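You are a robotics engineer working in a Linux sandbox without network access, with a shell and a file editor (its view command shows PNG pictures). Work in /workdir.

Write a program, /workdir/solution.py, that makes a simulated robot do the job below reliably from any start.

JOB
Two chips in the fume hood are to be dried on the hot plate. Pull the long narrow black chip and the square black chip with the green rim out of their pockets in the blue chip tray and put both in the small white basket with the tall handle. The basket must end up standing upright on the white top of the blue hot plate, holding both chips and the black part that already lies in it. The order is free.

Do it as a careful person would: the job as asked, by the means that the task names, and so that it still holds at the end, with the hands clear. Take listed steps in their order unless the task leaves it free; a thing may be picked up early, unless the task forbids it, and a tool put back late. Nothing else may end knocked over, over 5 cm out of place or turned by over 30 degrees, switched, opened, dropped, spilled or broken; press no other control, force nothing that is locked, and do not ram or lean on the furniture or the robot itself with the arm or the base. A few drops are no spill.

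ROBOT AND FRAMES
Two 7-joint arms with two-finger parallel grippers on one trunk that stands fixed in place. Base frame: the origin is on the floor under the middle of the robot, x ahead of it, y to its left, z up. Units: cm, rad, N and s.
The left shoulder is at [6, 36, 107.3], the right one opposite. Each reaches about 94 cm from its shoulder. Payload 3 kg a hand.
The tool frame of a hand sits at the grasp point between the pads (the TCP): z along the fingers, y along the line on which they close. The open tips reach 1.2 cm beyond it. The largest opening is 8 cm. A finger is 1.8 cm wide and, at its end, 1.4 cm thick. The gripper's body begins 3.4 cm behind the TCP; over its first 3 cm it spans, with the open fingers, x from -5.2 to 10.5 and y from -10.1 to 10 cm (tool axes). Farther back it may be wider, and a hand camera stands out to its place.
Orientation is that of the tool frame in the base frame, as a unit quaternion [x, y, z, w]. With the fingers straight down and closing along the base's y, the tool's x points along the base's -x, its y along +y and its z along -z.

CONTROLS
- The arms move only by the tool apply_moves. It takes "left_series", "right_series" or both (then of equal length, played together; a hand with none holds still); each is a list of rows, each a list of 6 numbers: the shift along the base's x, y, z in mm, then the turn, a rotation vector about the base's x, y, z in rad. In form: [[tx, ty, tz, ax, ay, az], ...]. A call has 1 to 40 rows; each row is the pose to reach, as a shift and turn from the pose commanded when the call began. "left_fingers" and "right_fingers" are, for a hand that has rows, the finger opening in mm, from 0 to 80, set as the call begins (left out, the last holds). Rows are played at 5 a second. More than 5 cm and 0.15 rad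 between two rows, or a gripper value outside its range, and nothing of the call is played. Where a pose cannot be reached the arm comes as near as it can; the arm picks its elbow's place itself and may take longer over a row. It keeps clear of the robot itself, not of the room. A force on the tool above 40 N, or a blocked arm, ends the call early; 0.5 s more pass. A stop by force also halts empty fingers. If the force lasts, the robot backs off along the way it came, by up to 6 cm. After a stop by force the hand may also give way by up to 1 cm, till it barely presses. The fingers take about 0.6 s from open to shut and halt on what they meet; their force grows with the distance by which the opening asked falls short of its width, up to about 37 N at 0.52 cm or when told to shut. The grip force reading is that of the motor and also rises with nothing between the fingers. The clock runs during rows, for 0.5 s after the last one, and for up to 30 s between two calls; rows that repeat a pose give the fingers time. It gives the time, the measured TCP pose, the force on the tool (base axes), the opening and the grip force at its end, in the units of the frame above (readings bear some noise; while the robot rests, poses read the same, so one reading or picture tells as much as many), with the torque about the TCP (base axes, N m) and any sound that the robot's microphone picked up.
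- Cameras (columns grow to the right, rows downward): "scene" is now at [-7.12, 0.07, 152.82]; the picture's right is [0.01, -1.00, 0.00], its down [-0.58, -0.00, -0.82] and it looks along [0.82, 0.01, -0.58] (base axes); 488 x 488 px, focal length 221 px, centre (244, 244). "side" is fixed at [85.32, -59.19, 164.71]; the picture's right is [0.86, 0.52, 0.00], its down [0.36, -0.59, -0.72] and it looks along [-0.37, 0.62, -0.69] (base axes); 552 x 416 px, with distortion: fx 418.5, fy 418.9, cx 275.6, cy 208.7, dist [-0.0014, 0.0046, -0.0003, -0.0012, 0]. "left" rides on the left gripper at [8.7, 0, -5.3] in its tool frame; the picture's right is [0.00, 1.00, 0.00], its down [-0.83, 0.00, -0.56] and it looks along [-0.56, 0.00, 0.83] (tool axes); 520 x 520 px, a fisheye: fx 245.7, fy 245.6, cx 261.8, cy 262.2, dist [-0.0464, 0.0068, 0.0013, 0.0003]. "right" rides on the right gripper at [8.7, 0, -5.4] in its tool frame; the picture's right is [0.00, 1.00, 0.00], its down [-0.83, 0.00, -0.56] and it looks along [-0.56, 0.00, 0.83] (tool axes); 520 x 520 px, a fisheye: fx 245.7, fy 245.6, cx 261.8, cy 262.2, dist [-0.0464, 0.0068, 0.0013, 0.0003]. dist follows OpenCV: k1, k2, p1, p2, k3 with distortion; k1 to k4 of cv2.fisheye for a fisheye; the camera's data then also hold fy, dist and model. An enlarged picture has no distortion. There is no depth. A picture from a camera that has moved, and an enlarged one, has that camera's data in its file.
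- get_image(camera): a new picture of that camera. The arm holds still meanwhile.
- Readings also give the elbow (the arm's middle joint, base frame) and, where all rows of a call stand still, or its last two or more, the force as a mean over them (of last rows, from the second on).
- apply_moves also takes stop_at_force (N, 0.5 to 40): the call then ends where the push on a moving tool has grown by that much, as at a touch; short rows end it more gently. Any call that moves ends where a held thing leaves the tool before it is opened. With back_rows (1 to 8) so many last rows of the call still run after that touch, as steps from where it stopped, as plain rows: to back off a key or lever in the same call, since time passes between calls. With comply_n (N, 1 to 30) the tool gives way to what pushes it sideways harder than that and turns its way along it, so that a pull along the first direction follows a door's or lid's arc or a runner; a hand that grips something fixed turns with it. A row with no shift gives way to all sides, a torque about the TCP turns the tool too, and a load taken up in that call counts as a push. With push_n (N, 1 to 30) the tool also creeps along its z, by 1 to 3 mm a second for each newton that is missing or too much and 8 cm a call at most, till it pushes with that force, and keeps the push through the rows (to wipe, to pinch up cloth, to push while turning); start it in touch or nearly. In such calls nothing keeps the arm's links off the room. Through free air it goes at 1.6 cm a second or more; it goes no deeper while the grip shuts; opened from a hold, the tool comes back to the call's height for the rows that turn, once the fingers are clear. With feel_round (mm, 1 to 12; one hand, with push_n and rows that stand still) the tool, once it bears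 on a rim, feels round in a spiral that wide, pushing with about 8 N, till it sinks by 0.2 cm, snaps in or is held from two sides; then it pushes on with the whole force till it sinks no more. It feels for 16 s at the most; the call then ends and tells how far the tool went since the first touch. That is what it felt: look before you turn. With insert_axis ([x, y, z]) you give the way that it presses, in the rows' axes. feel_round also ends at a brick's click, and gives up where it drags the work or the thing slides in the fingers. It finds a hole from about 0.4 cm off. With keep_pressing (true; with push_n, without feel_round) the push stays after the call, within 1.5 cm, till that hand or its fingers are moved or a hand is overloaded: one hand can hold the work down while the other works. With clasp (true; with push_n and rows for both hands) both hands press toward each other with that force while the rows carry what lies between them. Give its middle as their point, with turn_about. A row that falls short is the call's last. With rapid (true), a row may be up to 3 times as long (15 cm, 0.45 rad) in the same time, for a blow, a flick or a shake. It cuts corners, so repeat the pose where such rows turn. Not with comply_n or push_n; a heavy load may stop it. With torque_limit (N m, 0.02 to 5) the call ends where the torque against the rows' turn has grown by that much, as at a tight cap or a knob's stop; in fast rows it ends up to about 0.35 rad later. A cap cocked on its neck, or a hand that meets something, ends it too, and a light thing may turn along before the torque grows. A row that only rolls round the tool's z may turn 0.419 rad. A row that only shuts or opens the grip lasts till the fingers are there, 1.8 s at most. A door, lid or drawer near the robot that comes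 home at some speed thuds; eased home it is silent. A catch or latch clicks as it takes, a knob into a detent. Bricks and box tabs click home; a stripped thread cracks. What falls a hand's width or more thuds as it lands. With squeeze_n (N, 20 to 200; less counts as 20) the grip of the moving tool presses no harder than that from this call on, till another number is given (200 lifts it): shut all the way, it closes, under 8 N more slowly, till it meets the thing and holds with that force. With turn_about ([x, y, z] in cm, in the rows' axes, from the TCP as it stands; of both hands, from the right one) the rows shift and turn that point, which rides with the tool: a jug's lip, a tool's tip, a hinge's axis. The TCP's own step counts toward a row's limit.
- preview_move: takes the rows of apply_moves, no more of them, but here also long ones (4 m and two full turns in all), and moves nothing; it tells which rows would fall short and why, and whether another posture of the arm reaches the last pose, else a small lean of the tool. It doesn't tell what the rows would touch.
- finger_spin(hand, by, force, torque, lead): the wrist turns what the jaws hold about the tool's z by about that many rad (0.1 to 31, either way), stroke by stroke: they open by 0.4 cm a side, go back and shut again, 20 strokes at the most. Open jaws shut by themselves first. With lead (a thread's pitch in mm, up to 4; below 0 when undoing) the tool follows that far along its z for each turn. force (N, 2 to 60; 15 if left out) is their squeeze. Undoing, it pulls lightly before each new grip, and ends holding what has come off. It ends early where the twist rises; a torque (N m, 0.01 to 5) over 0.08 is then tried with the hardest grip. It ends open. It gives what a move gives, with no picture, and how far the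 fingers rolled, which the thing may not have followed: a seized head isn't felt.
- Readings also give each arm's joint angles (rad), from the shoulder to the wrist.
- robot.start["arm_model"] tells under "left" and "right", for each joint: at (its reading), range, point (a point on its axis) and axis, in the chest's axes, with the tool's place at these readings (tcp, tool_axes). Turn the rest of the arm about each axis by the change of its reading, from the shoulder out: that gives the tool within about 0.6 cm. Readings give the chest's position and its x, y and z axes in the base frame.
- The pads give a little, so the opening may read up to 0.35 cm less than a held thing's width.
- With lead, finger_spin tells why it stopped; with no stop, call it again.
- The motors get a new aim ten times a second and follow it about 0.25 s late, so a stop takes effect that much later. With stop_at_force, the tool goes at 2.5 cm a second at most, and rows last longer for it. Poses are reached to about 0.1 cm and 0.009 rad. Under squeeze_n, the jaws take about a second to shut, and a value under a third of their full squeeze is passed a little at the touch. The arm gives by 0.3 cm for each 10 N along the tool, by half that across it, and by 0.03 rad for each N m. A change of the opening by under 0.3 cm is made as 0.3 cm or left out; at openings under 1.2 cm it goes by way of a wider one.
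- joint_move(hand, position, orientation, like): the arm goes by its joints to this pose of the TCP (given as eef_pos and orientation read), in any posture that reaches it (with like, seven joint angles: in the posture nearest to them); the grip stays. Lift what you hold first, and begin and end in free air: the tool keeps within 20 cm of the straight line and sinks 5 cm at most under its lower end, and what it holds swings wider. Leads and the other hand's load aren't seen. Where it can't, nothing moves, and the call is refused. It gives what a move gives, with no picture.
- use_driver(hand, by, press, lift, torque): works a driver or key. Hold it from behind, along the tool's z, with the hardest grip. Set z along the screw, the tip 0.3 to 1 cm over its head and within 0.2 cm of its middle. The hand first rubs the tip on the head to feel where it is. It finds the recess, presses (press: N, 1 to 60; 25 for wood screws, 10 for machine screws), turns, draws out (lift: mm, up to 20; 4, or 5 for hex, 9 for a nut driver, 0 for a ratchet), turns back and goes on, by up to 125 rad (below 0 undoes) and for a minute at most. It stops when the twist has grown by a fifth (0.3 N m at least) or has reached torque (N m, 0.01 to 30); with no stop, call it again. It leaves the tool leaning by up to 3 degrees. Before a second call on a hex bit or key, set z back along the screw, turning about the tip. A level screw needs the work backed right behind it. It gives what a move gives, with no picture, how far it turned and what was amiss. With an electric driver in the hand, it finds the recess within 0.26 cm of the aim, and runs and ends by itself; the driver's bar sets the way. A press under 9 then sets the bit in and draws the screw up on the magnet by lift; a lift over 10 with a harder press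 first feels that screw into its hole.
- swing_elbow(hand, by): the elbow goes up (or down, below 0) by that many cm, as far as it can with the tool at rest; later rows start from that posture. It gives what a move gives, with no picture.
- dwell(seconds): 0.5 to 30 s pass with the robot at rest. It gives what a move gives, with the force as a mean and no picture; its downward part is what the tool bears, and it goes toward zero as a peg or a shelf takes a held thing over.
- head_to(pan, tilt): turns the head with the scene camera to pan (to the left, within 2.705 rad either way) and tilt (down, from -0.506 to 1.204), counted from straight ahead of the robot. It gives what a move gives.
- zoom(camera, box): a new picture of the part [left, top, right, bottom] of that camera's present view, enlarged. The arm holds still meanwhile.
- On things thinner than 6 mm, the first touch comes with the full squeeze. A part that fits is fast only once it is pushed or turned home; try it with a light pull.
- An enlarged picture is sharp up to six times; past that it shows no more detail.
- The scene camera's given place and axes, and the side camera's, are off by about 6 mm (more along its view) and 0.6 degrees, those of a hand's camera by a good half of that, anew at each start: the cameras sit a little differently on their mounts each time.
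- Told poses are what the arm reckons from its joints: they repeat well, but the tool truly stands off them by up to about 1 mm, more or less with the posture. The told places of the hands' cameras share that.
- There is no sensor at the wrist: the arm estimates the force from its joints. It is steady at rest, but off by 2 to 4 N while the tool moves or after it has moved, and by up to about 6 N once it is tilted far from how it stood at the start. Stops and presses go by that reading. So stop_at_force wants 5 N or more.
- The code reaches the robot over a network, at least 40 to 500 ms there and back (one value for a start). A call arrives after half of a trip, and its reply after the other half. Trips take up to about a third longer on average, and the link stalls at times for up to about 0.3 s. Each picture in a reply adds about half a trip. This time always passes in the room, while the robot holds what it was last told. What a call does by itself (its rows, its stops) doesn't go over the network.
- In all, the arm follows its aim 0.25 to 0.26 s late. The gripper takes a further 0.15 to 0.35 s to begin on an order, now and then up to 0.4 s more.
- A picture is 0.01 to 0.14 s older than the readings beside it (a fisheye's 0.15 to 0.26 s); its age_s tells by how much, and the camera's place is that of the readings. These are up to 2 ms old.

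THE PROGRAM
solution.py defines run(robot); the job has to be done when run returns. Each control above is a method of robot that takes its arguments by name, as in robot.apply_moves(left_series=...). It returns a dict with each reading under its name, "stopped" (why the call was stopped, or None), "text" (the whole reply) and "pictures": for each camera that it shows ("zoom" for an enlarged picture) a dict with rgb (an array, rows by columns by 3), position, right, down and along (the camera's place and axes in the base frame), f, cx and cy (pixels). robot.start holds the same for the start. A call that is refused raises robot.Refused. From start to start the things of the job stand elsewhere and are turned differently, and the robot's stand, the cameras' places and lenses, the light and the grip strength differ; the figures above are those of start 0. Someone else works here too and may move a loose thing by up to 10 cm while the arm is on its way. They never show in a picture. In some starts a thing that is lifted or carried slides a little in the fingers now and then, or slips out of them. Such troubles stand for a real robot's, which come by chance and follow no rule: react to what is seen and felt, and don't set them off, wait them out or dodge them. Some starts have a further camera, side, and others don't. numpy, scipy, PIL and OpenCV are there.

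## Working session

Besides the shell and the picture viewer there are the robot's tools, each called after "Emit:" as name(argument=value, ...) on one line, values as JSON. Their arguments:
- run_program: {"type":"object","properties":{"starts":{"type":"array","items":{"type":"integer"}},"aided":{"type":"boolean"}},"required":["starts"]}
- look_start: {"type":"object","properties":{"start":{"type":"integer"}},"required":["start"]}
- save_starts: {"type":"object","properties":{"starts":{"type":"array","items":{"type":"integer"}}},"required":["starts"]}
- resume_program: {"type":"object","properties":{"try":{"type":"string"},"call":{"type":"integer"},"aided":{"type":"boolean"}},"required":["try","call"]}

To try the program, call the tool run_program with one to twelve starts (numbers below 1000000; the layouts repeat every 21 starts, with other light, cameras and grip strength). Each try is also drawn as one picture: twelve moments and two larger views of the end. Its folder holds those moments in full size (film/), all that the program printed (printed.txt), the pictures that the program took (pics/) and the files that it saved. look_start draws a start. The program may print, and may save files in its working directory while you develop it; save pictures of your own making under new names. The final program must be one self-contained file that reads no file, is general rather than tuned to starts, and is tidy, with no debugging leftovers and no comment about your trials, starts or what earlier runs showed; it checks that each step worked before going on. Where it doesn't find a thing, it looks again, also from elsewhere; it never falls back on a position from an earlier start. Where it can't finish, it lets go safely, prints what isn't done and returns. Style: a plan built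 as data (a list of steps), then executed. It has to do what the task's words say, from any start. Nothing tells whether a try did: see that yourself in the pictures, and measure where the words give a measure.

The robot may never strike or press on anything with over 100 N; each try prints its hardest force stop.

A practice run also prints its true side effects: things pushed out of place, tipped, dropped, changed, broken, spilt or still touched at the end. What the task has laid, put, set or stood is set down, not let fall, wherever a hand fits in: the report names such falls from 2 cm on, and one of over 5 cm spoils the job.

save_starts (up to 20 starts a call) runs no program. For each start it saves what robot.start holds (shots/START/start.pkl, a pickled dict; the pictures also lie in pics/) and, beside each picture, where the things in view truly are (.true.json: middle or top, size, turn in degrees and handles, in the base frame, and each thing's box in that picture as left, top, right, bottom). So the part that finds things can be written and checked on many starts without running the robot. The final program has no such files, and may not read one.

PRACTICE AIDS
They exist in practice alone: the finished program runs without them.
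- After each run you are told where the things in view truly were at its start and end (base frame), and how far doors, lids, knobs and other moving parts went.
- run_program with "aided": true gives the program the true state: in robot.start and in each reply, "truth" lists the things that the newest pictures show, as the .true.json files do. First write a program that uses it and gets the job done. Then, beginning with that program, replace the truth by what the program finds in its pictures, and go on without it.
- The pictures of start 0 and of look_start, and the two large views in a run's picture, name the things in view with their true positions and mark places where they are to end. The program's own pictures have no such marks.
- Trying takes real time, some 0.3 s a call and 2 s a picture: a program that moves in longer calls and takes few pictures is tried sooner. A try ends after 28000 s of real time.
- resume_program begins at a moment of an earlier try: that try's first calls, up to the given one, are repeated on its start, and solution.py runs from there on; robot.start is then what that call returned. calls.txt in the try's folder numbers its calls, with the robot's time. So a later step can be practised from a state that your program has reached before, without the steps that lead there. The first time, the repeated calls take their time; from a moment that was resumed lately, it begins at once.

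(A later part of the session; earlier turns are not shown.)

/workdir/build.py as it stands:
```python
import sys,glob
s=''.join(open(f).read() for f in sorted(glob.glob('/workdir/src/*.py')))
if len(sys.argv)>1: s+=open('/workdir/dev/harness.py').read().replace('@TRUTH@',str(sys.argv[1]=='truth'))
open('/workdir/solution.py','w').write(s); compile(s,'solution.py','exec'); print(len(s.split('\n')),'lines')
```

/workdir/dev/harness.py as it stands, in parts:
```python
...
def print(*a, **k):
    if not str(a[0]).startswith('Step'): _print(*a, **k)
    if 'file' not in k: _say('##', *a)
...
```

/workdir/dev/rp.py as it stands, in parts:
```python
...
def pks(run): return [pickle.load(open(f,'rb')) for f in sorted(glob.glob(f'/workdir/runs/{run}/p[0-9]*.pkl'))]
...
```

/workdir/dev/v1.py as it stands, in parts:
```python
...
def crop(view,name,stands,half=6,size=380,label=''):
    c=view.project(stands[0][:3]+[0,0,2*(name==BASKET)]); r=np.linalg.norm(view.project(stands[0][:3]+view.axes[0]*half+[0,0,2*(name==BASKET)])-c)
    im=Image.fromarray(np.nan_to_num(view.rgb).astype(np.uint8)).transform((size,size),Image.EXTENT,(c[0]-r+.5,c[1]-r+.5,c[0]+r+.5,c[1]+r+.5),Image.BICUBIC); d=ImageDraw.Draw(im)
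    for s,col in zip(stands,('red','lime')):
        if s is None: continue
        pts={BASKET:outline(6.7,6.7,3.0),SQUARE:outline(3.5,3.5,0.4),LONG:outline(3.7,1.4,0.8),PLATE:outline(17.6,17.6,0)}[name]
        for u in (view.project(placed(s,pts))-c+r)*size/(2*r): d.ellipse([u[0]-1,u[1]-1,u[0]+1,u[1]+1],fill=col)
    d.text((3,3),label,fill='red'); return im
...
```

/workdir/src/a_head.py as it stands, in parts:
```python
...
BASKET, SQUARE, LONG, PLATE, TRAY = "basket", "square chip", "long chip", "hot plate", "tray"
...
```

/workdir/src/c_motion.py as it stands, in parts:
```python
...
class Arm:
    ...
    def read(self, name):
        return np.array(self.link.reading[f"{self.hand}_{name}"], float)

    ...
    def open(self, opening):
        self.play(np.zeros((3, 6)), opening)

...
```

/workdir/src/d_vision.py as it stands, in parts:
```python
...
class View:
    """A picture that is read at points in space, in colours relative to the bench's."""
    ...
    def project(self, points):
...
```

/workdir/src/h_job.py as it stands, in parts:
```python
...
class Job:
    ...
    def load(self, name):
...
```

```bash
cd /workdir && ls runs/030_start12 runs/030_start12/film | tr '\n' ' '; python3 - <<'E'
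import json,glob
f=sorted(glob.glob('/workdir/shots/0/pics/*scene*.true.json'))
print(f)
T=json.load(open(f[0]))
T=T if isinstance(T,list) else T.get('things',T)
for t in T:
    if any(k in t['name'] for k in ('chip','basket','module','goal','top')): print(t)
E
```

```text
runs/030_start12: calls.txt dev.log film film.png p002.pkl p005.pkl p008.pkl p009.pkl p010.pkl p011.pkl p012.pkl p018.pkl p019.pkl p025.pkl p026.pkl p027.pkl p028.pkl p029.pkl p030.pkl p031.pkl p032.pkl p033.pkl p039.pkl p041.pkl p050.pkl p054.pkl p056.pkl p070.pkl p071.pkl p072.pkl p079.pkl p100.pkl p104.pkl p106.pkl p118.pkl p119.pkl p126.pkl p128.pkl p133.pkl p150.pkl p151.pkl pics printed.txt solution.py start.pkl  runs/030_start12/film: 00_0s.png 01_13s.png 02_29s.png 03_47s.png 04_65s.png 05_83s.png 06_96s.png 07_114s.png 08_137s.png 09_162s.png 10_196s.png 11_223s.png ['/workdir/shots/0/pics/000_scene.true.json']
{'name': 'long chip', 'centre': [62.7, -7.2, 88.5], 'size': [3.7, 1.4, 0.8], 'yaw': -35.0, 'tilt': 6, 'foot_top_z': [87.9, 89.1]}
{'name': 'dipping basket', 'centre': [65.6, -30.6, 95.2], 'size': [7.2, 7.0, 15.5], 'yaw': -19.0, 'tilt': 0, 'foot_top_z': [87.5, 103.0], 'box': [309, 234, 329, 276]}
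{'name': 'ball grid chip', 'centre': [57.5, -11.0, 88.1], 'size': [3.5, 3.5, 0.4], 'yaw': -90.0, 'tilt': 0, 'foot_top_z': [87.9, 88.3], 'box': [271, 278, 280, 284]}
{'name': 'blue hot plate top', 'top': [70.0, 22.0, 97.0], 'size': [17.6, 17.6], 'yaw': -90.0}
{'name': 'chip tray', 'centre': [60.0, -6.0, 87.8], 'size': [16.0, 11.0, 0.7], 'yaw': -90.0, 'tilt': 0, 'foot_top_z': [87.5, 88.2], 'box': [243, 268, 284, 288]}
```

View /workdir/start0/pics/000_side.png

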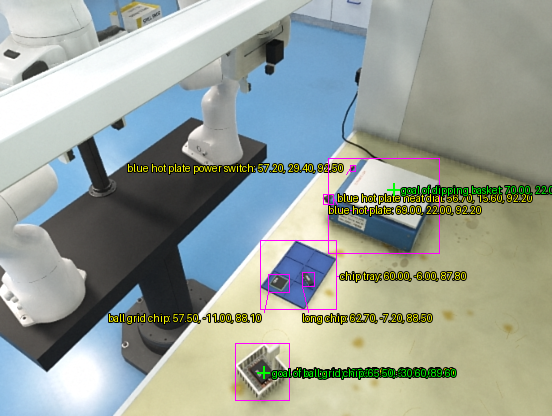

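```bash
cd /workdir/dev && cat > /tmp/v.py <<'E'
exec(open('/workdir/dev/rp.py').read())
ims=[]
for s in (12,17,228,73,59,214):
    P=pks(f'030_start{s}')
    z=[p for p in P if p['control']=='zoom'][-1]
    h=[p for p in P if p.get('measure')==BASKET][-2]
    a=Image.fromarray(z['pics']['zoom']['rgb']); a=a.resize((int(a.width*330/a.height),330))
    pic=next(iter(h['pics'].values())); c=View(pic).project(h['expected'][:3]+[0,0,2]).astype(int)
    b=Image.fromarray(pic['rgb']).crop((c[0]-60,c[1]-60,c[0]+60,c[1]+60)).resize((250,250),Image.BICUBIC)
    im=Image.new('RGB',(250,580)); im.paste(a,((250-a.width)//2,0)); im.paste(b,(0,330)); ims.append(np.array(im))
Image.fromarray(np.hstack(ims)).save('/tmp/s.png')
E
python3 /tmp/v.py
```

```text
(no output)
```

View /tmp/s.png

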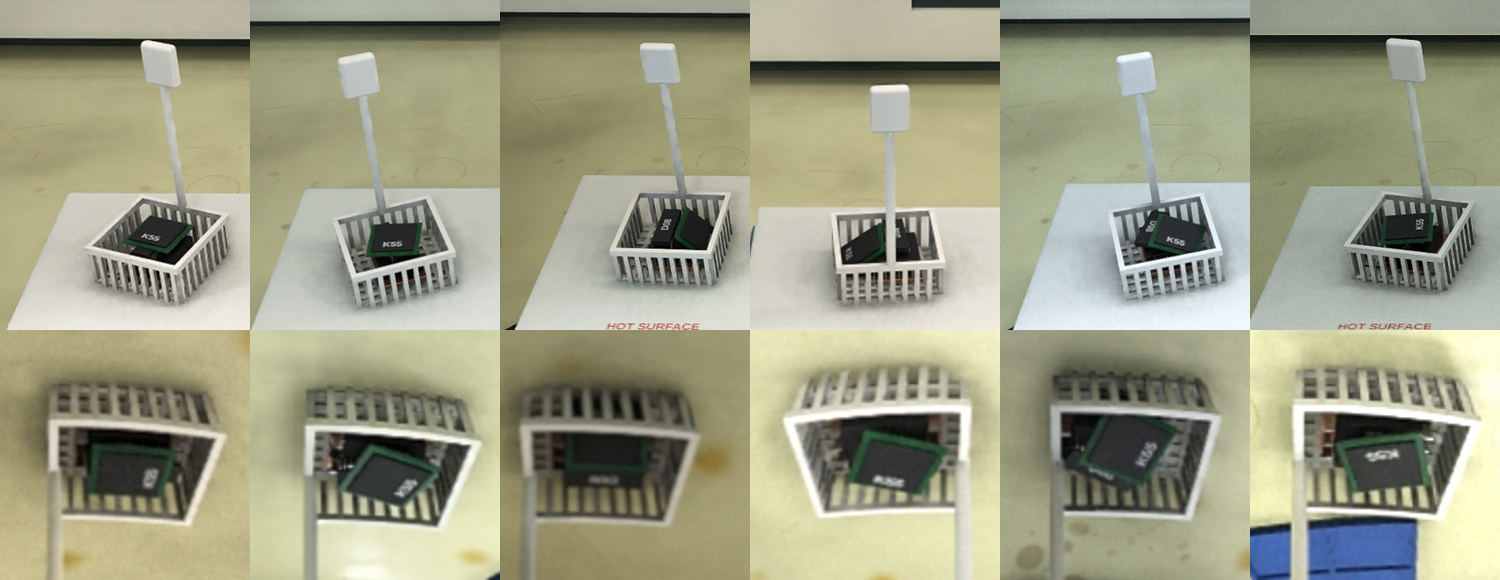

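```bash
cd /workdir && python3 build.py && awk 'length>120{print FILENAME": "FNR": "length}' solution.py; python3 - <<'E'
import ast,re,collections
s=open('/workdir/solution.py').read(); t=ast.parse(s)
defs=set()
for n in ast.walk(t):
    if isinstance(n,(ast.FunctionDef,ast.ClassDef)): defs.add(n.name)
    elif isinstance(n,ast.Name) and isinstance(n.ctx,ast.Store): defs.add(n.id)
    elif isinstance(n,ast.Attribute) and isinstance(n.ctx,ast.Store): defs.add(n.attr)
    elif isinstance(n,ast.alias): defs.add(n.asname or n.name)
    elif isinstance(n,ast.arg): defs.add(n.arg)
loads=collections.Counter()
for n in ast.walk(t):
    if isinstance(n,ast.Name) and isinstance(n.ctx,ast.Load): loads[n.id]+=1
    elif isinstance(n,ast.Attribute) and isinstance(n.ctx,ast.Load): loads[n.attr]+=1
print('unused:',sorted(d for d in defs if not loads[d]))
for f in ast.walk(t):
    if isinstance(f,ast.FunctionDef):
        st={n.id for n in ast.walk(f) if isinstance(n,ast.Name) and isinstance(n.ctx,ast.Store)}|{a.arg for a in f.args.args}
        ld={n.id for n in ast.walk(f) if isinstance(n,ast.Name) and isinstance(n.ctx,ast.Load)}
        u=st-ld-{'_','self'}
        if u: print(f.name,u)
E
grep -n -i -E "truth|open\(|pickle|trial|start [0-9]|earlier|debug" solution.py
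```

```text
1432 lines
unused: ['_', '__init__', 'flat', 'run']
distance {'points'}
search {'total'}
394:    def open(self, opening):
408:        self.open(min(self.opening + 1, 8))
1024:        """The scene.  Earlier sightings hold for what does not show now, and
1284:        arm.open(grip.width + (next(self.pinch_slacks) if in_pocket else 1.4))
1311:        arm.open(arm.opening + 0.55)
1340:        arm.open(width + 3.5)
1365:        arm.open(width + 3.5)
```

Emit:
run_program(starts=[5000,5001,5002,5003,5004,5005,5006,5007,5008,5009,5010,5011])

```text
start 5000: the program ran to its end; ended at 239 s after 154 calls; force stops 0; side effects: none; picture: runs/031_start5000/film.png
truly, at the start (base frame, cm): long chip middle [53.0, -20.4, 88.5], turned -77.0 degrees; dipping basket middle [69.8, -14.4, 95.2], turned -98.0 degrees; ball grid chip middle [47.5, -21.0, 88.1], turned -90.0 degrees; blue hot plate top top [60.0, 12.0, 97.0], turned -90.0 degrees; chip tray middle [50.0, -16.0, 87.8], turned -90.0 degrees; blue hot plate heat dial middle [46.7, 5.6, 92.2], turned to 0.0 degrees (shut 0.0, open 240.0)
truly, at the end (base frame, cm): long chip middle [59.7, 11.9, 99.2], turned -62.0 degrees; dipping basket middle [59.7, 11.9, 104.7], turned -68.0 degrees; ball grid chip middle [59.6, 11.7, 99.8], turned -47.0 degrees; blue hot plate top top [60.0, 12.0, 97.0], turned -90.0 degrees; blue hot plate cord middle [44.0, 38.3, 89.6]; blue hot plate power switch middle [47.2, 19.4, 92.5], turned to -13.0 degrees (shut -13.0, open 13.0)
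truly, parts that move: blue hot plate heat dial turns from 0 (shut) to 240 (open) degrees: 0 at the start, 0 to 0 on the way, 0 at the end; first fume hood nitrogen valve turns from 0 (shut) to 90 (open) degrees: 0 at the start, 0 to 0 on the way, 0 at the end; blue hot plate power switch turns from -13 (shut) to 13 (open) degrees: -13 at the start, -13 to -13 on the way, -13 at the end; second fume hood right socket flap turns from 0 (shut) to 120 (open) degrees: 0 at the start, 0 to 0 on the way, 0 at the end
Step: check the head's camera against a hand's
Step: lay the long chip in the basket
Step: lay the square chip in the basket
Step: stand the basket on the hot plate
Done: the basket stands on the hot plate with both chips.

start 5001: the program ran to its end; ended at 242 s after 158 calls; force stops 0; side effects: none; picture: runs/031_start5001/film.png
truly, at the start (base frame, cm): long chip middle [58.2, -21.2, 88.3], turned -67.0 degrees; dipping basket middle [77.5, -32.6, 95.2], turned -124.0 degrees; ball grid chip middle [57.5, -26.0, 88.1], turned -90.0 degrees; blue hot plate top top [70.0, 7.0, 97.0], turned -90.0 degrees
truly, at the end (base frame, cm): long chip middle [69.2, 8.1, 99.2], turned 109.0 degrees; dipping basket middle [69.5, 7.4, 104.7], turned -92.0 degrees; ball grid chip middle [69.2, 8.0, 99.8], turned 108.0 degrees; blue hot plate top top [70.0, 7.0, 97.0], turned -90.0 degrees; blue hot plate plug middle [44.8, 47.4, 103.0], turned -90.0 degrees; first fume hood nitrogen valve middle [44.8, 60.6, 118.0], turned to 0.0 degrees (shut 0.0, open 90.0); first fume hood water valve middle [44.8, 60.6, 127.0], turned to 0.0 degrees (shut 0.0, open 90.0); blue hot plate cord middle [54.0, 33.3, 89.6]
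truly, parts that move: first fume hood nitrogen valve turns from 0 (shut) to 90 (open) degrees: 0 at the start, 0 to 0 on the way, 0 at the end; first fume hood water valve turns from 0 (shut) to 90 (open) degrees: 0 at the start, 0 to 0 on the way, 0 at the end; blue hot plate heat dial turns from 0 (shut) to 240 (open) degrees: 0 at the start, 0 to 0 on the way, 0 at the end; blue hot plate power switch turns from -13 (shut) to 13 (open) degrees: -13 at the start, -13 to -13 on the way, -13 at the end
Step: check the head's camera against a hand's
Step: lay the long chip in the basket
Step: lay the square chip in the basket
Step: stand the basket on the hot plate
Done: the basket stands on the hot plate with both chips.

start 5002: the program ran to its end; ended at 212 s after 151 calls; force stops 0; side effects: none; picture: runs/031_start5002/film.png
truly, at the start (base frame, cm): long chip middle [59.7, -2.1, 88.6], turned -91.0 degrees; dipping basket middle [79.5, -3.5, 95.2], turned -108.0 degrees; ball grid chip middle [57.5, -11.0, 88.1], turned -90.0 degrees; blue hot plate top top [70.0, 22.0, 97.0], turned -90.0 degrees; blue hot plate heat dial middle [56.7, 15.6, 92.2], turned to 0.0 degrees (shut 0.0, open 240.0)
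truly, at the end (base frame, cm): long chip middle [69.8, 22.3, 99.2], turned -73.0 degrees; dipping basket middle [69.5, 22.4, 104.7], turned -107.0 degrees; ball grid chip middle [69.4, 22.6, 99.8], turned -67.0 degrees; blue hot plate top top [70.0, 22.0, 97.0], turned -90.0 degrees; blue hot plate plug middle [44.8, 62.4, 103.0], turned -90.0 degrees; blue hot plate cord middle [54.0, 48.3, 89.6]; blue hot plate power switch middle [57.2, 29.4, 92.5], turned to -13.0 degrees (shut -13.0, open 13.0)
truly, parts that move: blue hot plate heat dial turns from 0 (shut) to 240 (open) degrees: 0 at the start, 0 to 0 on the way, 0 at the end; blue hot plate power switch turns from -13 (shut) to 13 (open) degrees: -13 at the start, -13 to -13 on the way, -13 at the end
Step: check the head's camera against a hand's
Step: lay the long chip in the basket
Step: lay the square chip in the basket
Step: stand the basket on the hot plate
Done: the basket stands on the hot plate with both chips.

start 5003: the program ran to its end; ended at 347 s after 226 calls; force stops 0; side effects: none; picture: runs/031_start5003/film.png
truly, at the start (base frame, cm): long chip middle [53.0, -7.4, 88.5], turned -90.0 degrees; dipping basket middle [73.2, -37.0, 95.2], turned -145.0 degrees; ball grid chip middle [47.5, -16.0, 88.1], turned -90.0 degrees; blue hot plate top top [60.0, 17.0, 97.0], turned -90.0 degrees; blue hot plate heat dial middle [46.7, 10.6, 92.2], turned to 0.0 degrees (shut 0.0, open 240.0); blue hot plate power switch middle [47.2, 24.4, 92.5], turned to -13.0 degrees (shut -13.0, open 13.0); blue hot plate middle [59.0, 17.0, 92.2], turned -90.0 degrees; chip tray middle [50.0, -11.0, 87.8], turned -90.0 degrees
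truly, at the end (base frame, cm): long chip middle [60.1, 16.8, 99.2], turned -19.0 degrees; dipping basket middle [59.7, 16.9, 104.7], turned 2.0 degrees; ball grid chip middle [59.7, 17.0, 99.8], turned -91.0 degrees; blue hot plate top top [60.0, 17.0, 97.0], turned -90.0 degrees; blue hot plate plug middle [34.8, 57.4, 103.0], turned -90.0 degrees; blue hot plate cord middle [44.0, 43.3, 89.6]; blue hot plate power switch middle [47.2, 24.4, 92.5], turned to -13.0 degrees (shut -13.0, open 13.0)
truly, parts that move: blue hot plate heat dial turns from 0 (shut) to 240 (open) degrees: 0 at the start, 0 to 0 on the way, 0 at the end; blue hot plate power switch turns from -13 (shut) to 13 (open) degrees: -13 at the start, -13 to -13 on the way, -13 at the end; first fume hood nitrogen valve turns from 0 (shut) to 90 (open) degrees: 0 at the start, 0 to 0 on the way, 0 at the end; second fume hood right socket flap turns from 0 (shut) to 120 (open) degrees: 0 at the start, 0 to 0 on the way, 0 at the end
Step: check the head's camera against a hand's
Step: stand the basket within easy reach
Step: lay the long chip in the basket
Setback: what the left hand held has slipped out
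Step: look closer for what is missing
Step: lay the square chip in the basket
Setback: what the left hand held has slipped out
Step: lay the square chip in the basket
Step: stand the basket on the hot plate
Done: the basket stands on the hot plate with both chips.

start 5004: the program ran to its end; ended at 262 s after 155 calls; force stops 0; side effects: none; picture: runs/031_start5004/film.png
truly, at the start (base frame, cm): long chip middle [51.4, -1.3, 88.5], turned -166.0 degrees; dipping basket middle [54.2, -22.3, 95.2], turned 8.0 degrees; ball grid chip middle [47.5, -11.0, 88.1], turned -90.0 degrees; blue hot plate top top [60.0, 22.0, 97.0], turned -90.0 degrees; second fume hood sash middle [42.6, -13.5, 177.8], slid to 55.0 (shut 0.0, open 55.0)
truly, at the end (base frame, cm): long chip middle [59.3, 22.3, 99.2], turned 148.0 degrees; dipping basket middle [59.8, 22.1, 104.7], turned 8.0 degrees; ball grid chip middle [60.8, 23.5, 99.4], turned 1.0 degrees; blue hot plate top top [60.0, 22.0, 97.0], turned -90.0 degrees; blue hot plate cord middle [44.0, 48.3, 89.6]; blue hot plate power switch middle [47.2, 29.4, 92.5], turned to -13.0 degrees (shut -13.0, open 13.0); blue hot plate heat dial middle [46.7, 15.6, 92.2], turned to 0.0 degrees (shut 0.0, open 240.0)
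truly, parts that move: second fume hood sash slides from 0 (shut) to 550 (open) mm: 550 at the start, 550 to 550 on the way, 550 at the end; blue hot plate power switch turns from -13 (shut) to 13 (open) degrees: -13 at the start, -13 to -13 on the way, -13 at the end; blue hot plate heat dial turns from 0 (shut) to 240 (open) degrees: 0 at the start, 0 to 0 on the way, 0 at the end; second fume hood right socket flap turns from 0 (shut) to 120 (open) degrees: 0 at the start, 0 to 0 on the way, 0 at the end
Step: check the head's camera against a hand's
Step: lay the long chip in the basket
Step: lay the square chip in the basket
Step: stand the basket on the hot plate
Done: the basket stands on the hot plate with both chips.

start 5005: the program ran to its end; ended at 256 s after 158 calls; force stops 0; side effects: none; picture: runs/031_start5005/film.png
truly, at the start (base frame, cm): long chip middle [49.9, -2.4, 88.6], turned 39.0 degrees; dipping basket middle [82.4, -5.9, 95.2], turned 31.0 degrees; ball grid chip middle [47.5, -11.0, 88.1], turned -90.0 degrees; blue hot plate top top [60.0, 22.0, 97.0], turned -90.0 degrees; blue hot plate heat dial middle [46.7, 15.6, 92.2], turned to 0.0 degrees (shut 0.0, open 240.0); blue hot plate power switch middle [47.2, 29.4, 92.5], turned to -13.0 degrees (shut -13.0, open 13.0); blue hot plate middle [59.0, 22.0, 92.2], turned -90.0 degrees
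truly, at the end (base frame, cm): long chip middle [59.7, 20.8, 99.2], turned 70.0 degrees; dipping basket middle [59.7, 21.5, 104.7], turned 89.0 degrees; ball grid chip middle [59.6, 20.9, 99.8], turned 71.0 degrees; blue hot plate top top [60.0, 22.0, 97.0], turned -90.0 degrees; blue hot plate plug middle [34.8, 62.4, 103.0], turned -90.0 degrees; blue hot plate cord middle [44.0, 48.3, 89.6]; blue hot plate power switch middle [47.2, 29.4, 92.5], turned to -13.0 degrees (shut -13.0, open 13.0); blue hot plate heat dial middle [46.7, 15.6, 92.2], turned to 0.0 degrees (shut 0.0, open 240.0)
truly, parts that move: blue hot plate heat dial turns from 0 (shut) to 240 (open) degrees: 0 at the start, 0 to 0 on the way, 0 at the end; blue hot plate power switch turns from -13 (shut) to 13 (open) degrees: -13 at the start, -13 to -13 on the way, -13 at the end; second fume hood right socket flap turns from 0 (shut) to 120 (open) degrees: 0 at the start, 0 to 0 on the way, 0 at the end
Step: check the head's camera against a hand's
Step: lay the long chip in the basket
Step: lay the square chip in the basket
Step: stand the basket on the hot plate
Done: the basket stands on the hot plate with both chips.

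start 5006: the program ran to its end; ended at 232 s after 152 calls; force stops 0; side effects: none; picture: runs/031_start5006/film.png
truly, at the start (base frame, cm): long chip middle [46.5, -11.5, 88.5], turned 31.0 degrees; dipping basket middle [74.3, -10.3, 95.2], turned -58.0 degrees; ball grid chip middle [47.5, -16.0, 88.1], turned -90.0 degrees; blue hot plate top top [60.0, 17.0, 97.0], turned -90.0 degrees; second fume hood sash middle [42.6, -18.5, 177.8], slid to 55.0 (shut 0.0, open 55.0)
truly, at the end (base frame, cm): long chip middle [59.9, 17.1, 99.2], turned -7.0 degrees; dipping basket middle [60.3, 16.8, 104.7], turned -29.0 degrees; ball grid chip middle [60.2, 16.9, 99.8], turned -29.0 degrees; blue hot plate top top [60.0, 17.0, 97.0], turned -90.0 degrees; blue hot plate plug middle [34.8, 57.4, 103.0], turned -90.0 degrees; blue hot plate cord middle [44.0, 43.3, 89.6]; blue hot plate power switch middle [47.2, 24.4, 92.5], turned to -13.0 degrees (shut -13.0, open 13.0)
truly, parts that move: second fume hood sash slides from 0 (shut) to 550 (open) mm: 550 at the start, 550 to 550 on the way, 550 at the end; first fume hood nitrogen valve turns from 0 (shut) to 90 (open) degrees: 0 at the start, 0 to 0 on the way, 0 at the end; blue hot plate power switch turns from -13 (shut) to 13 (open) degrees: -13 at the start, -13 to -13 on the way, -13 at the end; blue hot plate heat dial turns from 0 (shut) to 240 (open) degrees: 0 at the start, 0 to 0 on the way, 0 at the end
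Step: check the head's camera against a hand's
Step: lay the long chip in the basket
Step: lay the square chip in the basket
Step: stand the basket on the hot plate
Done: the basket stands on the hot plate with both chips.

start 5007: the program ran to its end; ended at 311 s after 188 calls; force stops 0; side effects: none; picture: runs/031_start5007/film.png
truly, at the start (base frame, cm): long chip middle [57.3, -7.2, 88.3], turned -160.0 degrees; dipping basket middle [70.3, -26.8, 95.2], turned -178.0 degrees; ball grid chip middle [52.5, -6.0, 88.1], turned -90.0 degrees; blue hot plate top top [65.0, 27.0, 97.0], turned -90.0 degrees; blue hot plate heat dial middle [51.7, 20.6, 92.2], turned to 0.0 degrees (shut 0.0, open 240.0)
truly, at the end (base frame, cm): long chip middle [65.1, 26.2, 99.2], turned -122.0 degrees; dipping basket middle [64.4, 26.9, 104.7], turned -9.0 degrees; ball grid chip middle [63.3, 27.4, 99.5], turned -22.0 degrees; blue hot plate top top [65.0, 27.0, 97.0], turned -90.0 degrees; blue hot plate power switch middle [52.2, 34.4, 92.5], turned to -13.0 degrees (shut -13.0, open 13.0); blue hot plate cord middle [49.0, 53.3, 89.6]; blue hot plate heat dial middle [51.7, 20.6, 92.2], turned to 0.0 degrees (shut 0.0, open 240.0)
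truly, parts that move: blue hot plate heat dial turns from 0 (shut) to 240 (open) degrees: 0 at the start, 0 to 0 on the way, 0 at the end; blue hot plate power switch turns from -13 (shut) to 13 (open) degrees: -13 at the start, -13 to -13 on the way, -13 at the end; second fume hood right socket flap turns from 0 (shut) to 120 (open) degrees: 0 at the start, 0 to 0 on the way, 0 at the end
Step: check the head's camera against a hand's
Step: stand the basket within easy reach
Step: lay the long chip in the basket
Step: lay the square chip in the basket
Step: stand the basket on the hot plate
Done: the basket stands on the hot plate with both chips.

start 5008: the program ran to its end; ended at 253 s after 155 calls; force stops 0; side effects: none; picture: runs/031_start5008/film.png
truly, at the start (base frame, cm): long chip middle [72.2, -20.4, 88.3], turned -75.0 degrees; dipping basket middle [74.6, -42.6, 95.2], turned 125.0 degrees; ball grid chip middle [67.5, -31.0, 88.1], turned -90.0 degrees; blue hot plate top top [80.0, 2.0, 97.0], turned -90.0 degrees
truly, at the end (base frame, cm): long chip middle [79.5, 1.7, 99.2], turned -14.0 degrees; dipping basket middle [79.0, 1.7, 104.7], turned -173.0 degrees; ball grid chip middle [79.4, 1.7, 99.8], turned 165.0 degrees; blue hot plate top top [80.0, 2.0, 97.0], turned -90.0 degrees; blue hot plate plug middle [54.8, 42.4, 103.0], turned -90.0 degrees; first fume hood nitrogen valve middle [54.8, 55.6, 118.0], turned to 0.0 degrees (shut 0.0, open 90.0); first fume hood water valve middle [54.8, 55.6, 127.0], turned to 0.0 degrees (shut 0.0, open 90.0)
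truly, parts that move: first fume hood nitrogen valve turns from 0 (shut) to 90 (open) degrees: 0 at the start, 0 to 0 on the way, 0 at the end; first fume hood water valve turns from 0 (shut) to 90 (open) degrees: 0 at the start, 0 to 0 on the way, 0 at the end; blue hot plate heat dial turns from 0 (shut) to 240 (open) degrees: 0 at the start, 0 to 0 on the way, 0 at the end; blue hot plate power switch turns from -13 (shut) to 13 (open) degrees: -13 at the start, -13 to -13 on the way, -13 at the end
Step: check the head's camera against a hand's
Step: lay the long chip in the basket
Step: lay the square chip in the basket
Step: stand the basket on the hot plate
Done: the basket stands on the hot plate with both chips.

start 5009: the program ran to its end; ended at 359 s after 219 calls; force stops 0; side effects: out tray was pushed out of place; picture: runs/031_start5009/film.png
truly, at the start (base frame, cm): long chip middle [53.1, -15.9, 88.5], turned 172.0 degrees; dipping basket middle [68.6, -33.8, 95.2], turned -165.0 degrees; ball grid chip middle [52.5, -21.0, 88.1], turned -90.0 degrees; blue hot plate top top [65.0, 12.0, 97.0], turned -90.0 degrees; blue hot plate heat dial middle [51.7, 5.6, 92.2], turned to 0.0 degrees (shut 0.0, open 240.0); blue hot plate power switch middle [52.2, 19.4, 92.5], turned to -13.0 degrees (shut -13.0, open 13.0); chip tray middle [55.0, -16.0, 87.8], turned -90.0 degrees
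truly, at the end (base frame, cm): long chip middle [64.9, 13.9, 99.2], turned 179.0 degrees; dipping basket middle [65.0, 12.1, 104.7], turned 9.0 degrees; ball grid chip middle [65.4, 10.6, 98.3], turned 9.0 degrees; blue hot plate top top [65.0, 12.0, 97.0], turned -90.0 degrees; blue hot plate plug middle [39.8, 52.4, 103.0], turned -90.0 degrees; blue hot plate cord middle [49.0, 38.3, 89.6]; blue hot plate power switch middle [52.2, 19.4, 92.5], turned to -13.0 degrees (shut -13.0, open 13.0)
truly, parts that move: blue hot plate heat dial turns from 0 (shut) to 240 (open) degrees: 0 at the start, 0 to 0 on the way, 0 at the end; blue hot plate power switch turns from -13 (shut) to 13 (open) degrees: -13 at the start, -13 to -13 on the way, -13 at the end; first fume hood nitrogen valve turns from 0 (shut) to 90 (open) degrees: 0 at the start, 0 to 0 on the way, 0 at the end
Step: check the head's camera against a hand's
Step: stand the basket within easy reach
Step: lay the long chip in the basket
Step: lay the square chip in the basket
Step: stand the basket on the hot plate
Step: stand the basket on the hot plate
Done: the basket stands on the hot plate with both chips.

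start 5010: the program ran to its end; ended at 296 s after 200 calls; force stops 0; side effects: none; picture: runs/031_start5010/film.png
truly, at the start (base frame, cm): long chip middle [60.8, -7.2, 88.6], turned -38.0 degrees; dipping basket middle [85.7, -9.8, 95.2], turned -20.0 degrees; ball grid chip middle [57.5, -11.0, 88.1], turned -90.0 degrees; blue hot plate top top [70.0, 22.0, 97.0], turned -90.0 degrees; blue hot plate heat dial middle [56.7, 15.6, 92.2], turned to 0.0 degrees (shut 0.0, open 240.0)
truly, at the end (base frame, cm): long chip middle [70.4, 22.5, 99.2], turned 161.0 degrees; dipping basket middle [69.8, 22.4, 104.7], turned -21.0 degrees; ball grid chip middle [68.1, 23.1, 99.5], turned 159.0 degrees; blue hot plate top top [70.0, 22.0, 97.0], turned -90.0 degrees; blue hot plate plug middle [44.8, 62.4, 103.0], turned -90.0 degrees; blue hot plate cord middle [54.0, 48.3, 89.6]; blue hot plate power switch middle [57.2, 29.4, 92.5], turned to -13.0 degrees (shut -13.0, open 13.0)
truly, parts that move: blue hot plate heat dial turns from 0 (shut) to 240 (open) degrees: 0 at the start, 0 to 0 on the way, 0 at the end; first fume hood nitrogen valve turns from 0 (shut) to 90 (open) degrees: 0 at the start, 0 to 0 on the way, 0 at the end; blue hot plate power switch turns from -13 (shut) to 13 (open) degrees: -13 at the start, -13 to -13 on the way, -13 at the end
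Step: check the head's camera against a hand's
Step: lay the long chip in the basket
Setback: the fingers do not hold the long chip
Step: lay the long chip in the basket
Step: lay the square chip in the basket
Setback: what the right hand held has slipped out
Step: lay the square chip in the basket
Step: stand the basket on the hot plate
Done: the basket stands on the hot plate with both chips.

start 5011: the program ran to its end; ended at 222 s after 151 calls; force stops 0; side effects: none; picture: runs/031_start5011/film.png
truly, at the start (base frame, cm): long chip middle [63.1, -6.4, 88.3], turned -15.0 degrees; dipping basket middle [81.9, -34.2, 95.2], turned 11.0 degrees; ball grid chip middle [57.5, -16.0, 88.1], turned -90.0 degrees; blue hot plate top top [70.0, 17.0, 97.0], turned -90.0 degrees; blue hot plate heat dial middle [56.7, 10.6, 92.2], turned to 0.0 degrees (shut 0.0, open 240.0)
truly, at the end (base frame, cm): long chip middle [69.6, 16.5, 99.2], turned 51.0 degrees; dipping basket middle [70.0, 17.2, 104.7], turned 71.0 degrees; ball grid chip middle [69.5, 16.7, 99.8], turned -19.0 degrees; blue hot plate top top [70.0, 17.0, 97.0], turned -90.0 degrees; blue hot plate plug middle [44.8, 57.4, 103.0], turned -90.0 degrees; blue hot plate cord middle [54.0, 43.3, 89.6]; blue hot plate power switch middle [57.2, 24.4, 92.5], turned to -13.0 degrees (shut -13.0, open 13.0)
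truly, parts that move: blue hot plate heat dial turns from 0 (shut) to 240 (open) degrees: 0 at the start, 0 to 0 on the way, 0 at the end; first fume hood nitrogen valve turns from 0 (shut) to 90 (open) degrees: 0 at the start, 0 to 0 on the way, 0 at the end; first fume hood water valve turns from 0 (shut) to 90 (open) degrees: 0 at the start, 0 to 0 on the way, 0 at the end; blue hot plate power switch turns from -13 (shut) to 13 (open) degrees: -13 at the start, -13 to -13 on the way, -13 at the end
Step: check the head's camera against a hand's
Step: lay the long chip in the basket
Step: lay the square chip in the basket
Step: stand the basket on the hot plate
Done: the basket stands on the hot plate with both chips.
```

View /workdir/runs/031_start5009/film.png

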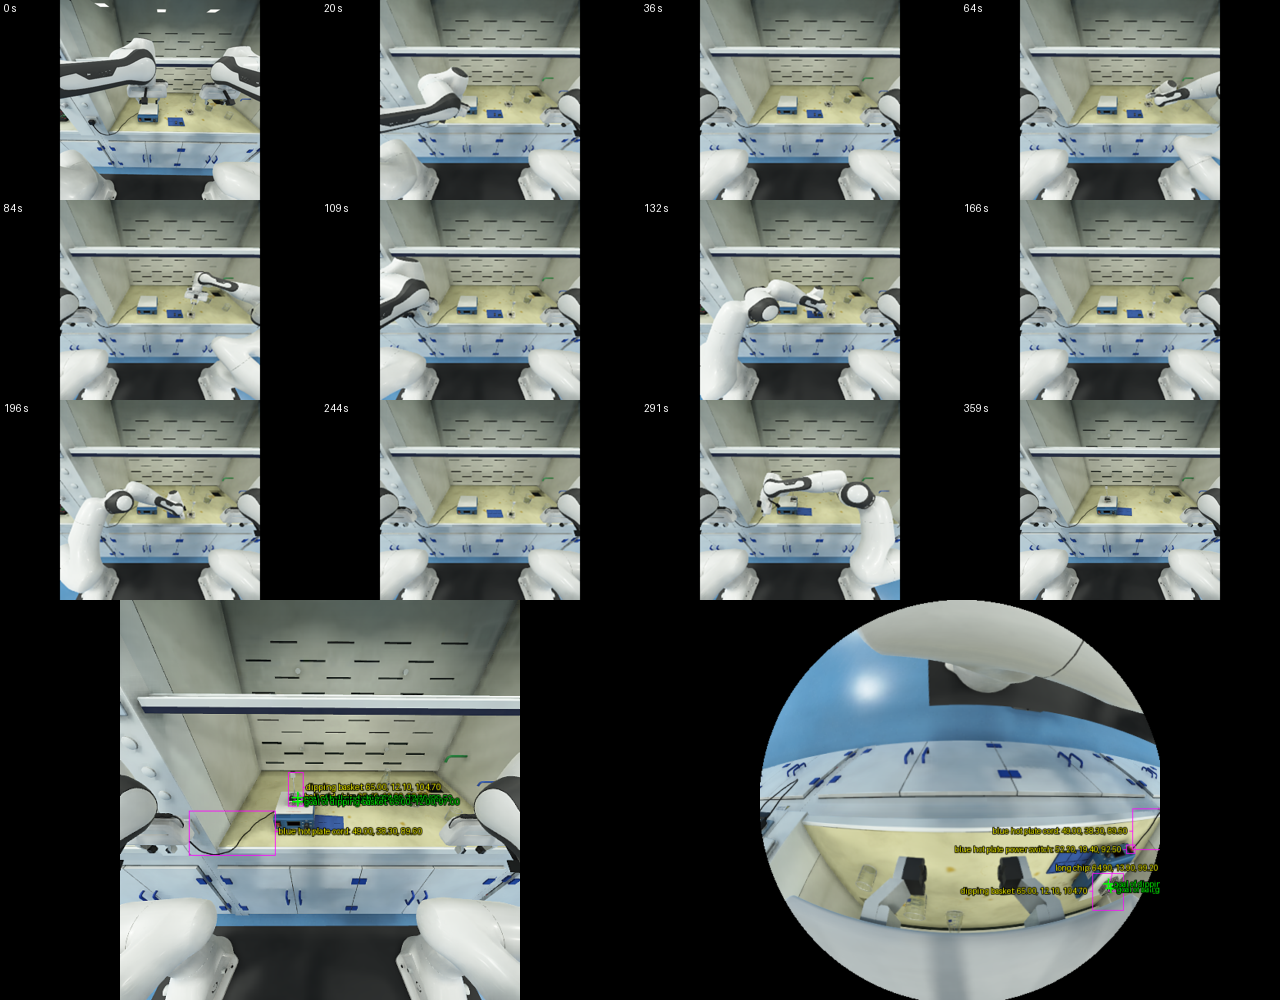

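```bash
cd /workdir && cp solution.py /tmp/solution_031.py && ls runs/031_start5009 runs/031_start5009/pics | tr '\n' ' '; awk '{printf "%s:%s:%s ", $1,$2,substr($4,1,5)}' runs/031_start5009/calls.txt
```

```text
runs/031_start5009: calls.txt film film.png pics printed.txt solution.py  runs/031_start5009/pics: 000_left.json 000_left.png 000_right.json 000_right.png 000_scene.json 000_scene.png 000_side.json 000_side.png 002_scene.json 002_scene.png 005_left.json 005_left.png 009_right.json 009_right.png 010_zoom.json 010_zoom.png 011_zoom.json 011_zoom.png 012_zoom.json 012_zoom.png 013_zoom.json 013_zoom.png 015_zoom.json 015_zoom.png 016_zoom.json 016_zoom.png 024_left.json 024_left.png 025_left.json 025_left.png 033_left.json 033_left.png 034_zoom.json 034_zoom.png 035_zoom.json 035_zoom.png 036_zoom.json 036_zoom.png 037_zoom.json 037_zoom.png 038_zoom.json 038_zoom.png 039_zoom.json 039_zoom.png 040_zoom.json 040_zoom.png 042_zoom.json 042_zoom.png 050_right.json 050_right.png 052_right.json 052_right.png 054_right.json 054_right.png 083_zoom.json 083_zoom.png 084_zoom.json 084_zoom.png 085_zoom.json 085_zoom.png 086_zoom.json 086_zoom.png 094_left.json 094_left.png 096_left.json 096_left.png 108_zoom.json 108_zoom.png 113_left.json 113_left.png 115_left.json 115_left.png 133_zoom.json 133_zoom.png 134_zoom.json 134_zoom.png 135_zoom.json 135_zoom.png 143_left.json 143_left.png 167_zoom.json 167_zoom.png 172_left.json 172_left.png 174_left.json 174_left.png 187_zoom.json 187_zoom.png 188_zoom.json 188_zoom.png 197_right.json 197_right.png 199_right.json 199_right.png 204_zoom.json 204_zoom.png 220_zoom.json 220_zoom.png 221_zoom.json 221_zoom.png 229_right.json 229_right.png 231_right.json 231_right.png 237_zoom.json 237_zoom.png 255_zoom.json 255_zoom.png 256_zoom.json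 256_zoom.png 1:1.2:head_ 2:1.4:get_i 3:3.5:apply 4:6.0:apply 5:6.2:get_i 6:8.2:apply 7:9.9:apply 8:10.1:get_i 9:10.4:zoom 10:11.6:zoom 11:12.5:zoom 12:13.4:zoom 13:13.7:zoom 14:14.1:zoom 15:17.9:joint 16:19.6:joint 17:21.3:joint 18:23.0:joint 19:24.6:joint 20:24.9:get_i 21:25.2:get_i 22:28.6:joint 23:30.1:joint 24:32.4:joint 25:34.0:joint 26:35.8:joint 27:36.0:get_i 28:36.3:zoom 29:37.5:zoom 30:38.4:zoom 31:39.2:zoom 32:39.5:zoom 33:40.6:zoom 34:41.5:zoom 35:42.5:zoom 36:51.0:joint 37:52.5:joint 38:54.0:joint 39:55.8:joint 40:57.5:joint 41:57.7:get_i 42:59.5:apply 43:59.8:get_i 44:61.7:apply 45:61.9:get_i 46:63.8:apply 47:66.5:apply 48:68.4:apply 49:72.2:apply 50:75.7:apply 51:76.8:apply 52:77.9:apply 53:79.6:apply 54:81.0:apply 55:82.3:apply 56:83.6:apply 57:84.9:apply 58:86.2:apply 59:87.9:apply 60:89.4:apply 61:90.7:apply 62:93.9:joint 63:95.8:joint 64:97.5:joint 65:99.3:joint 66:101.1:joint 67:101.3:zoom 68:102.4:zoom 69:103.2:zoom 70:104.1:zoom 71:109.0:joint 72:111.3:joint 73:113.0:joint 74:114.6:joint 75:116.2:joint 76:116.4:get_i 77:118.4:apply 78:118.6:get_i 79:120.5:apply 80:122.1:apply 81:123.4:apply 82:124.7:apply 83:126.0:apply 84:127.3:apply 85:129.8:apply 86:131.8:apply 87:133.3:apply 88:133.6:zoom 89:135.3:apply 90:138.2:apply 91:139.3:apply 92:139.6:get_i 93:141.7:apply 94:141.9:get_i 95:144.5:apply 96:145.8:apply 97:147.1:apply 98:148.5:apply 99:149.8:apply 100:151.1:apply 101:152.7:apply 102:154.6:apply 103:156.1:apply 104:159.1:joint 105:160.8:joint 106:162.5:joint 107:164.1:joint 108:165.6:joint 109:165.8:zoom 110:166.9:zoom 111:167.8:zoom 112:172.7:joint 113:174.3:joint 114:176.1:joint 115:177.8:joint 116:179.6:joint 117:181.1:apply 118:181.3:get_i 119:183.2:apply 120:184.8:apply 121:186.1:apply 122:187.4:apply 123:188.8:apply 124:190.1:apply 125:192.3:apply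 126:194.0:apply 127:196.0:apply 128:197.6:apply 129:198.9:apply 130:200.6:apply 131:202.1:apply 132:203.4:apply 133:204.7:apply 134:206.0:apply 135:207.3:apply 136:209.8:apply 137:211.8:apply 138:213.3:apply 139:213.5:zoom 140:215.2:apply 141:218.8:apply 142:219.9:apply 143:220.2:get_i 144:222.2:apply 145:222.5:get_i 146:225.0:apply 147:226.3:apply 148:227.6:apply 149:229.2:apply 150:231.1:apply 151:232.6:apply 152:235.7:joint 153:237.5:joint 154:239.1:joint 155:240.8:joint 156:242.4:joint 157:242.6:zoom 158:243.7:zoom 159:249.2:joint 160:250.8:joint 161:252.4:joint 162:254.1:joint 163:256.0:joint 164:257.6:apply 165:257.8:get_i 166:259.9:apply 167:260.1:get_i 168:262.0:apply 169:264.6:apply 170:266.5:apply 171:269.8:apply 172:270.0:zoom 173:272.2:apply 174:276.1:apply 175:277.4:apply 176:278.7:apply 177:280.0:apply 178:282.2:apply 179:283.7:apply 180:285.2:apply 181:291.1:joint 182:292.9:joint 183:294.7:joint 184:296.6:joint 185:298.2:joint 186:298.4:zoom 187:299.5:zoom 188:305.4:joint 189:307.8:joint 190:309.4:joint 191:311.9:joint 192:314.4:joint 193:316.6:apply 194:316.8:get_i 195:318.9:apply 196:319.1:get_i 197:321.0:apply 198:323.5:apply 199:325.5:apply 200:327.2:apply 201:327.4:zoom 202:328.7:apply 203:329.8:apply 204:331.6:apply 205:332.9:apply 206:334.2:apply 207:335.5:apply 208:336.8:apply 209:338.1:apply 210:339.9:apply 211:341.4:apply 212:342.9:apply 213:349.8:joint 214:352.2:joint 215:354.0:joint 216:355.7:joint 217:357.5:joint 218:357.7:zoom 219:358.8:zoom 
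```

```bash
cd /workdir/runs/031_start5009/pics && python3 - <<'E'
from PIL import Image, ImageDraw
import numpy as np
names=['133_zoom','143_left','167_zoom','172_left','187_zoom','204_zoom','220_zoom','221_zoom','255_zoom']
W=Image.new('RGB',(1500,1140))
for i,n in enumerate(names):
    a=Image.open(n+'.png').convert('RGB'); a.thumbnail((500,380)) if max(a.size)>500 or a.height>380 else None
    ImageDraw.Draw(a).text((4,4),n,fill=(255,0,0)); W.paste(a,(500*(i%3),380*(i//3)))
W.save('/tmp/s.png')
E
```

```text
(no output)
```

View /tmp/s.png

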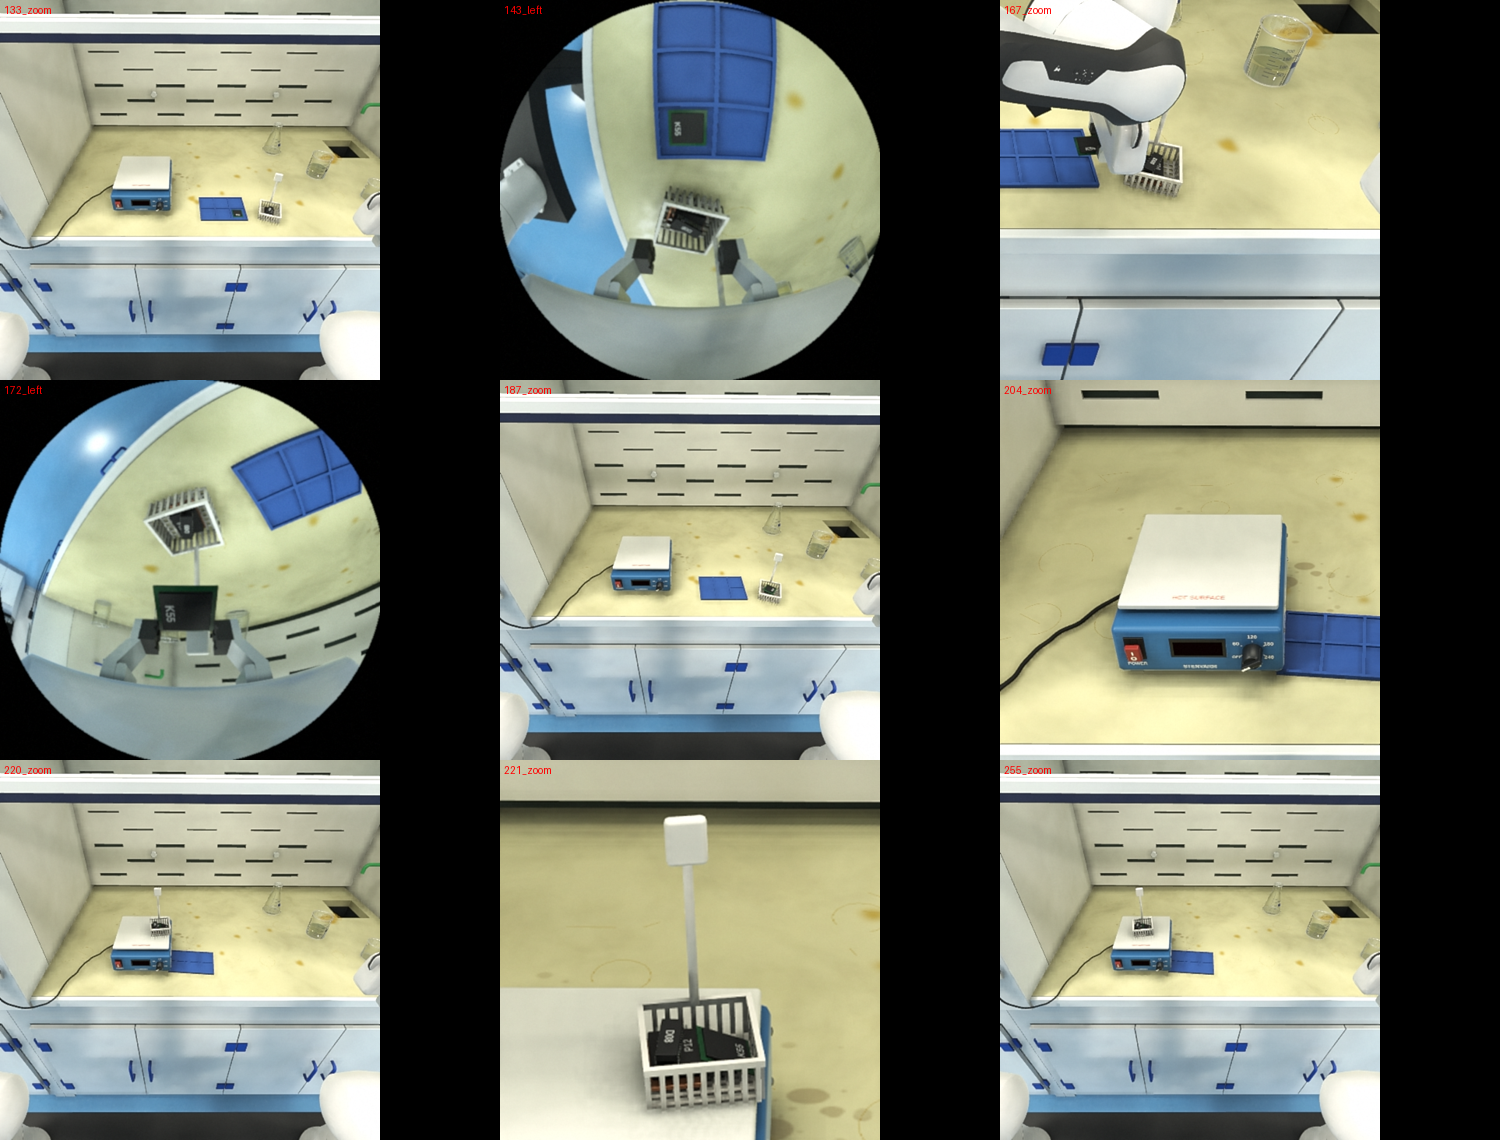

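```bash
cd /workdir && python3 build.py log
```

```text
1496 lines
```

Emit:
run_program(starts=[5009], aided=true)

```text
start 5009: the program ran to its end; ended at 312 s after 194 calls; force stops 0; side effects: none; picture: runs/032_start5009/film.png
truly, at the start (base frame, cm): long chip middle [53.1, -15.9, 88.5], turned 172.0 degrees; dipping basket middle [68.6, -33.8, 95.2], turned -165.0 degrees; ball grid chip middle [52.5, -21.0, 88.1], turned -90.0 degrees; blue hot plate top top [65.0, 12.0, 97.0], turned -90.0 degrees; blue hot plate heat dial middle [51.7, 5.6, 92.2], turned to 0.0 degrees (shut 0.0, open 240.0); blue hot plate power switch middle [52.2, 19.4, 92.5], turned to -13.0 degrees (shut -13.0, open 13.0); chip tray middle [55.0, -16.0, 87.8], turned -90.0 degrees
truly, at the end (base frame, cm): long chip middle [64.2, 12.4, 99.2], turned 172.0 degrees; dipping basket middle [65.1, 12.3, 104.7], turned 14.0 degrees; ball grid chip middle [64.7, 12.4, 99.8], turned -8.0 degrees; blue hot plate top top [65.0, 12.0, 97.0], turned -90.0 degrees; blue hot plate plug middle [39.8, 52.4, 103.0], turned -90.0 degrees; blue hot plate cord middle [49.0, 38.3, 89.6]; blue hot plate power switch middle [52.2, 19.4, 92.5], turned to -13.0 degrees (shut -13.0, open 13.0)
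truly, parts that move: blue hot plate heat dial turns from 0 (shut) to 240 (open) degrees: 0 at the start, 0 to 0 on the way, 0 at the end; blue hot plate power switch turns from -13 (shut) to 13 (open) degrees: -13 at the start, -13 to -13 on the way, -13 at the end; first fume hood nitrogen valve turns from 0 (shut) to 90 (open) degrees: 0 at the start, 0 to 0 on the way, 0 at the end
Done: the basket stands on the hot plate with both chips.
```

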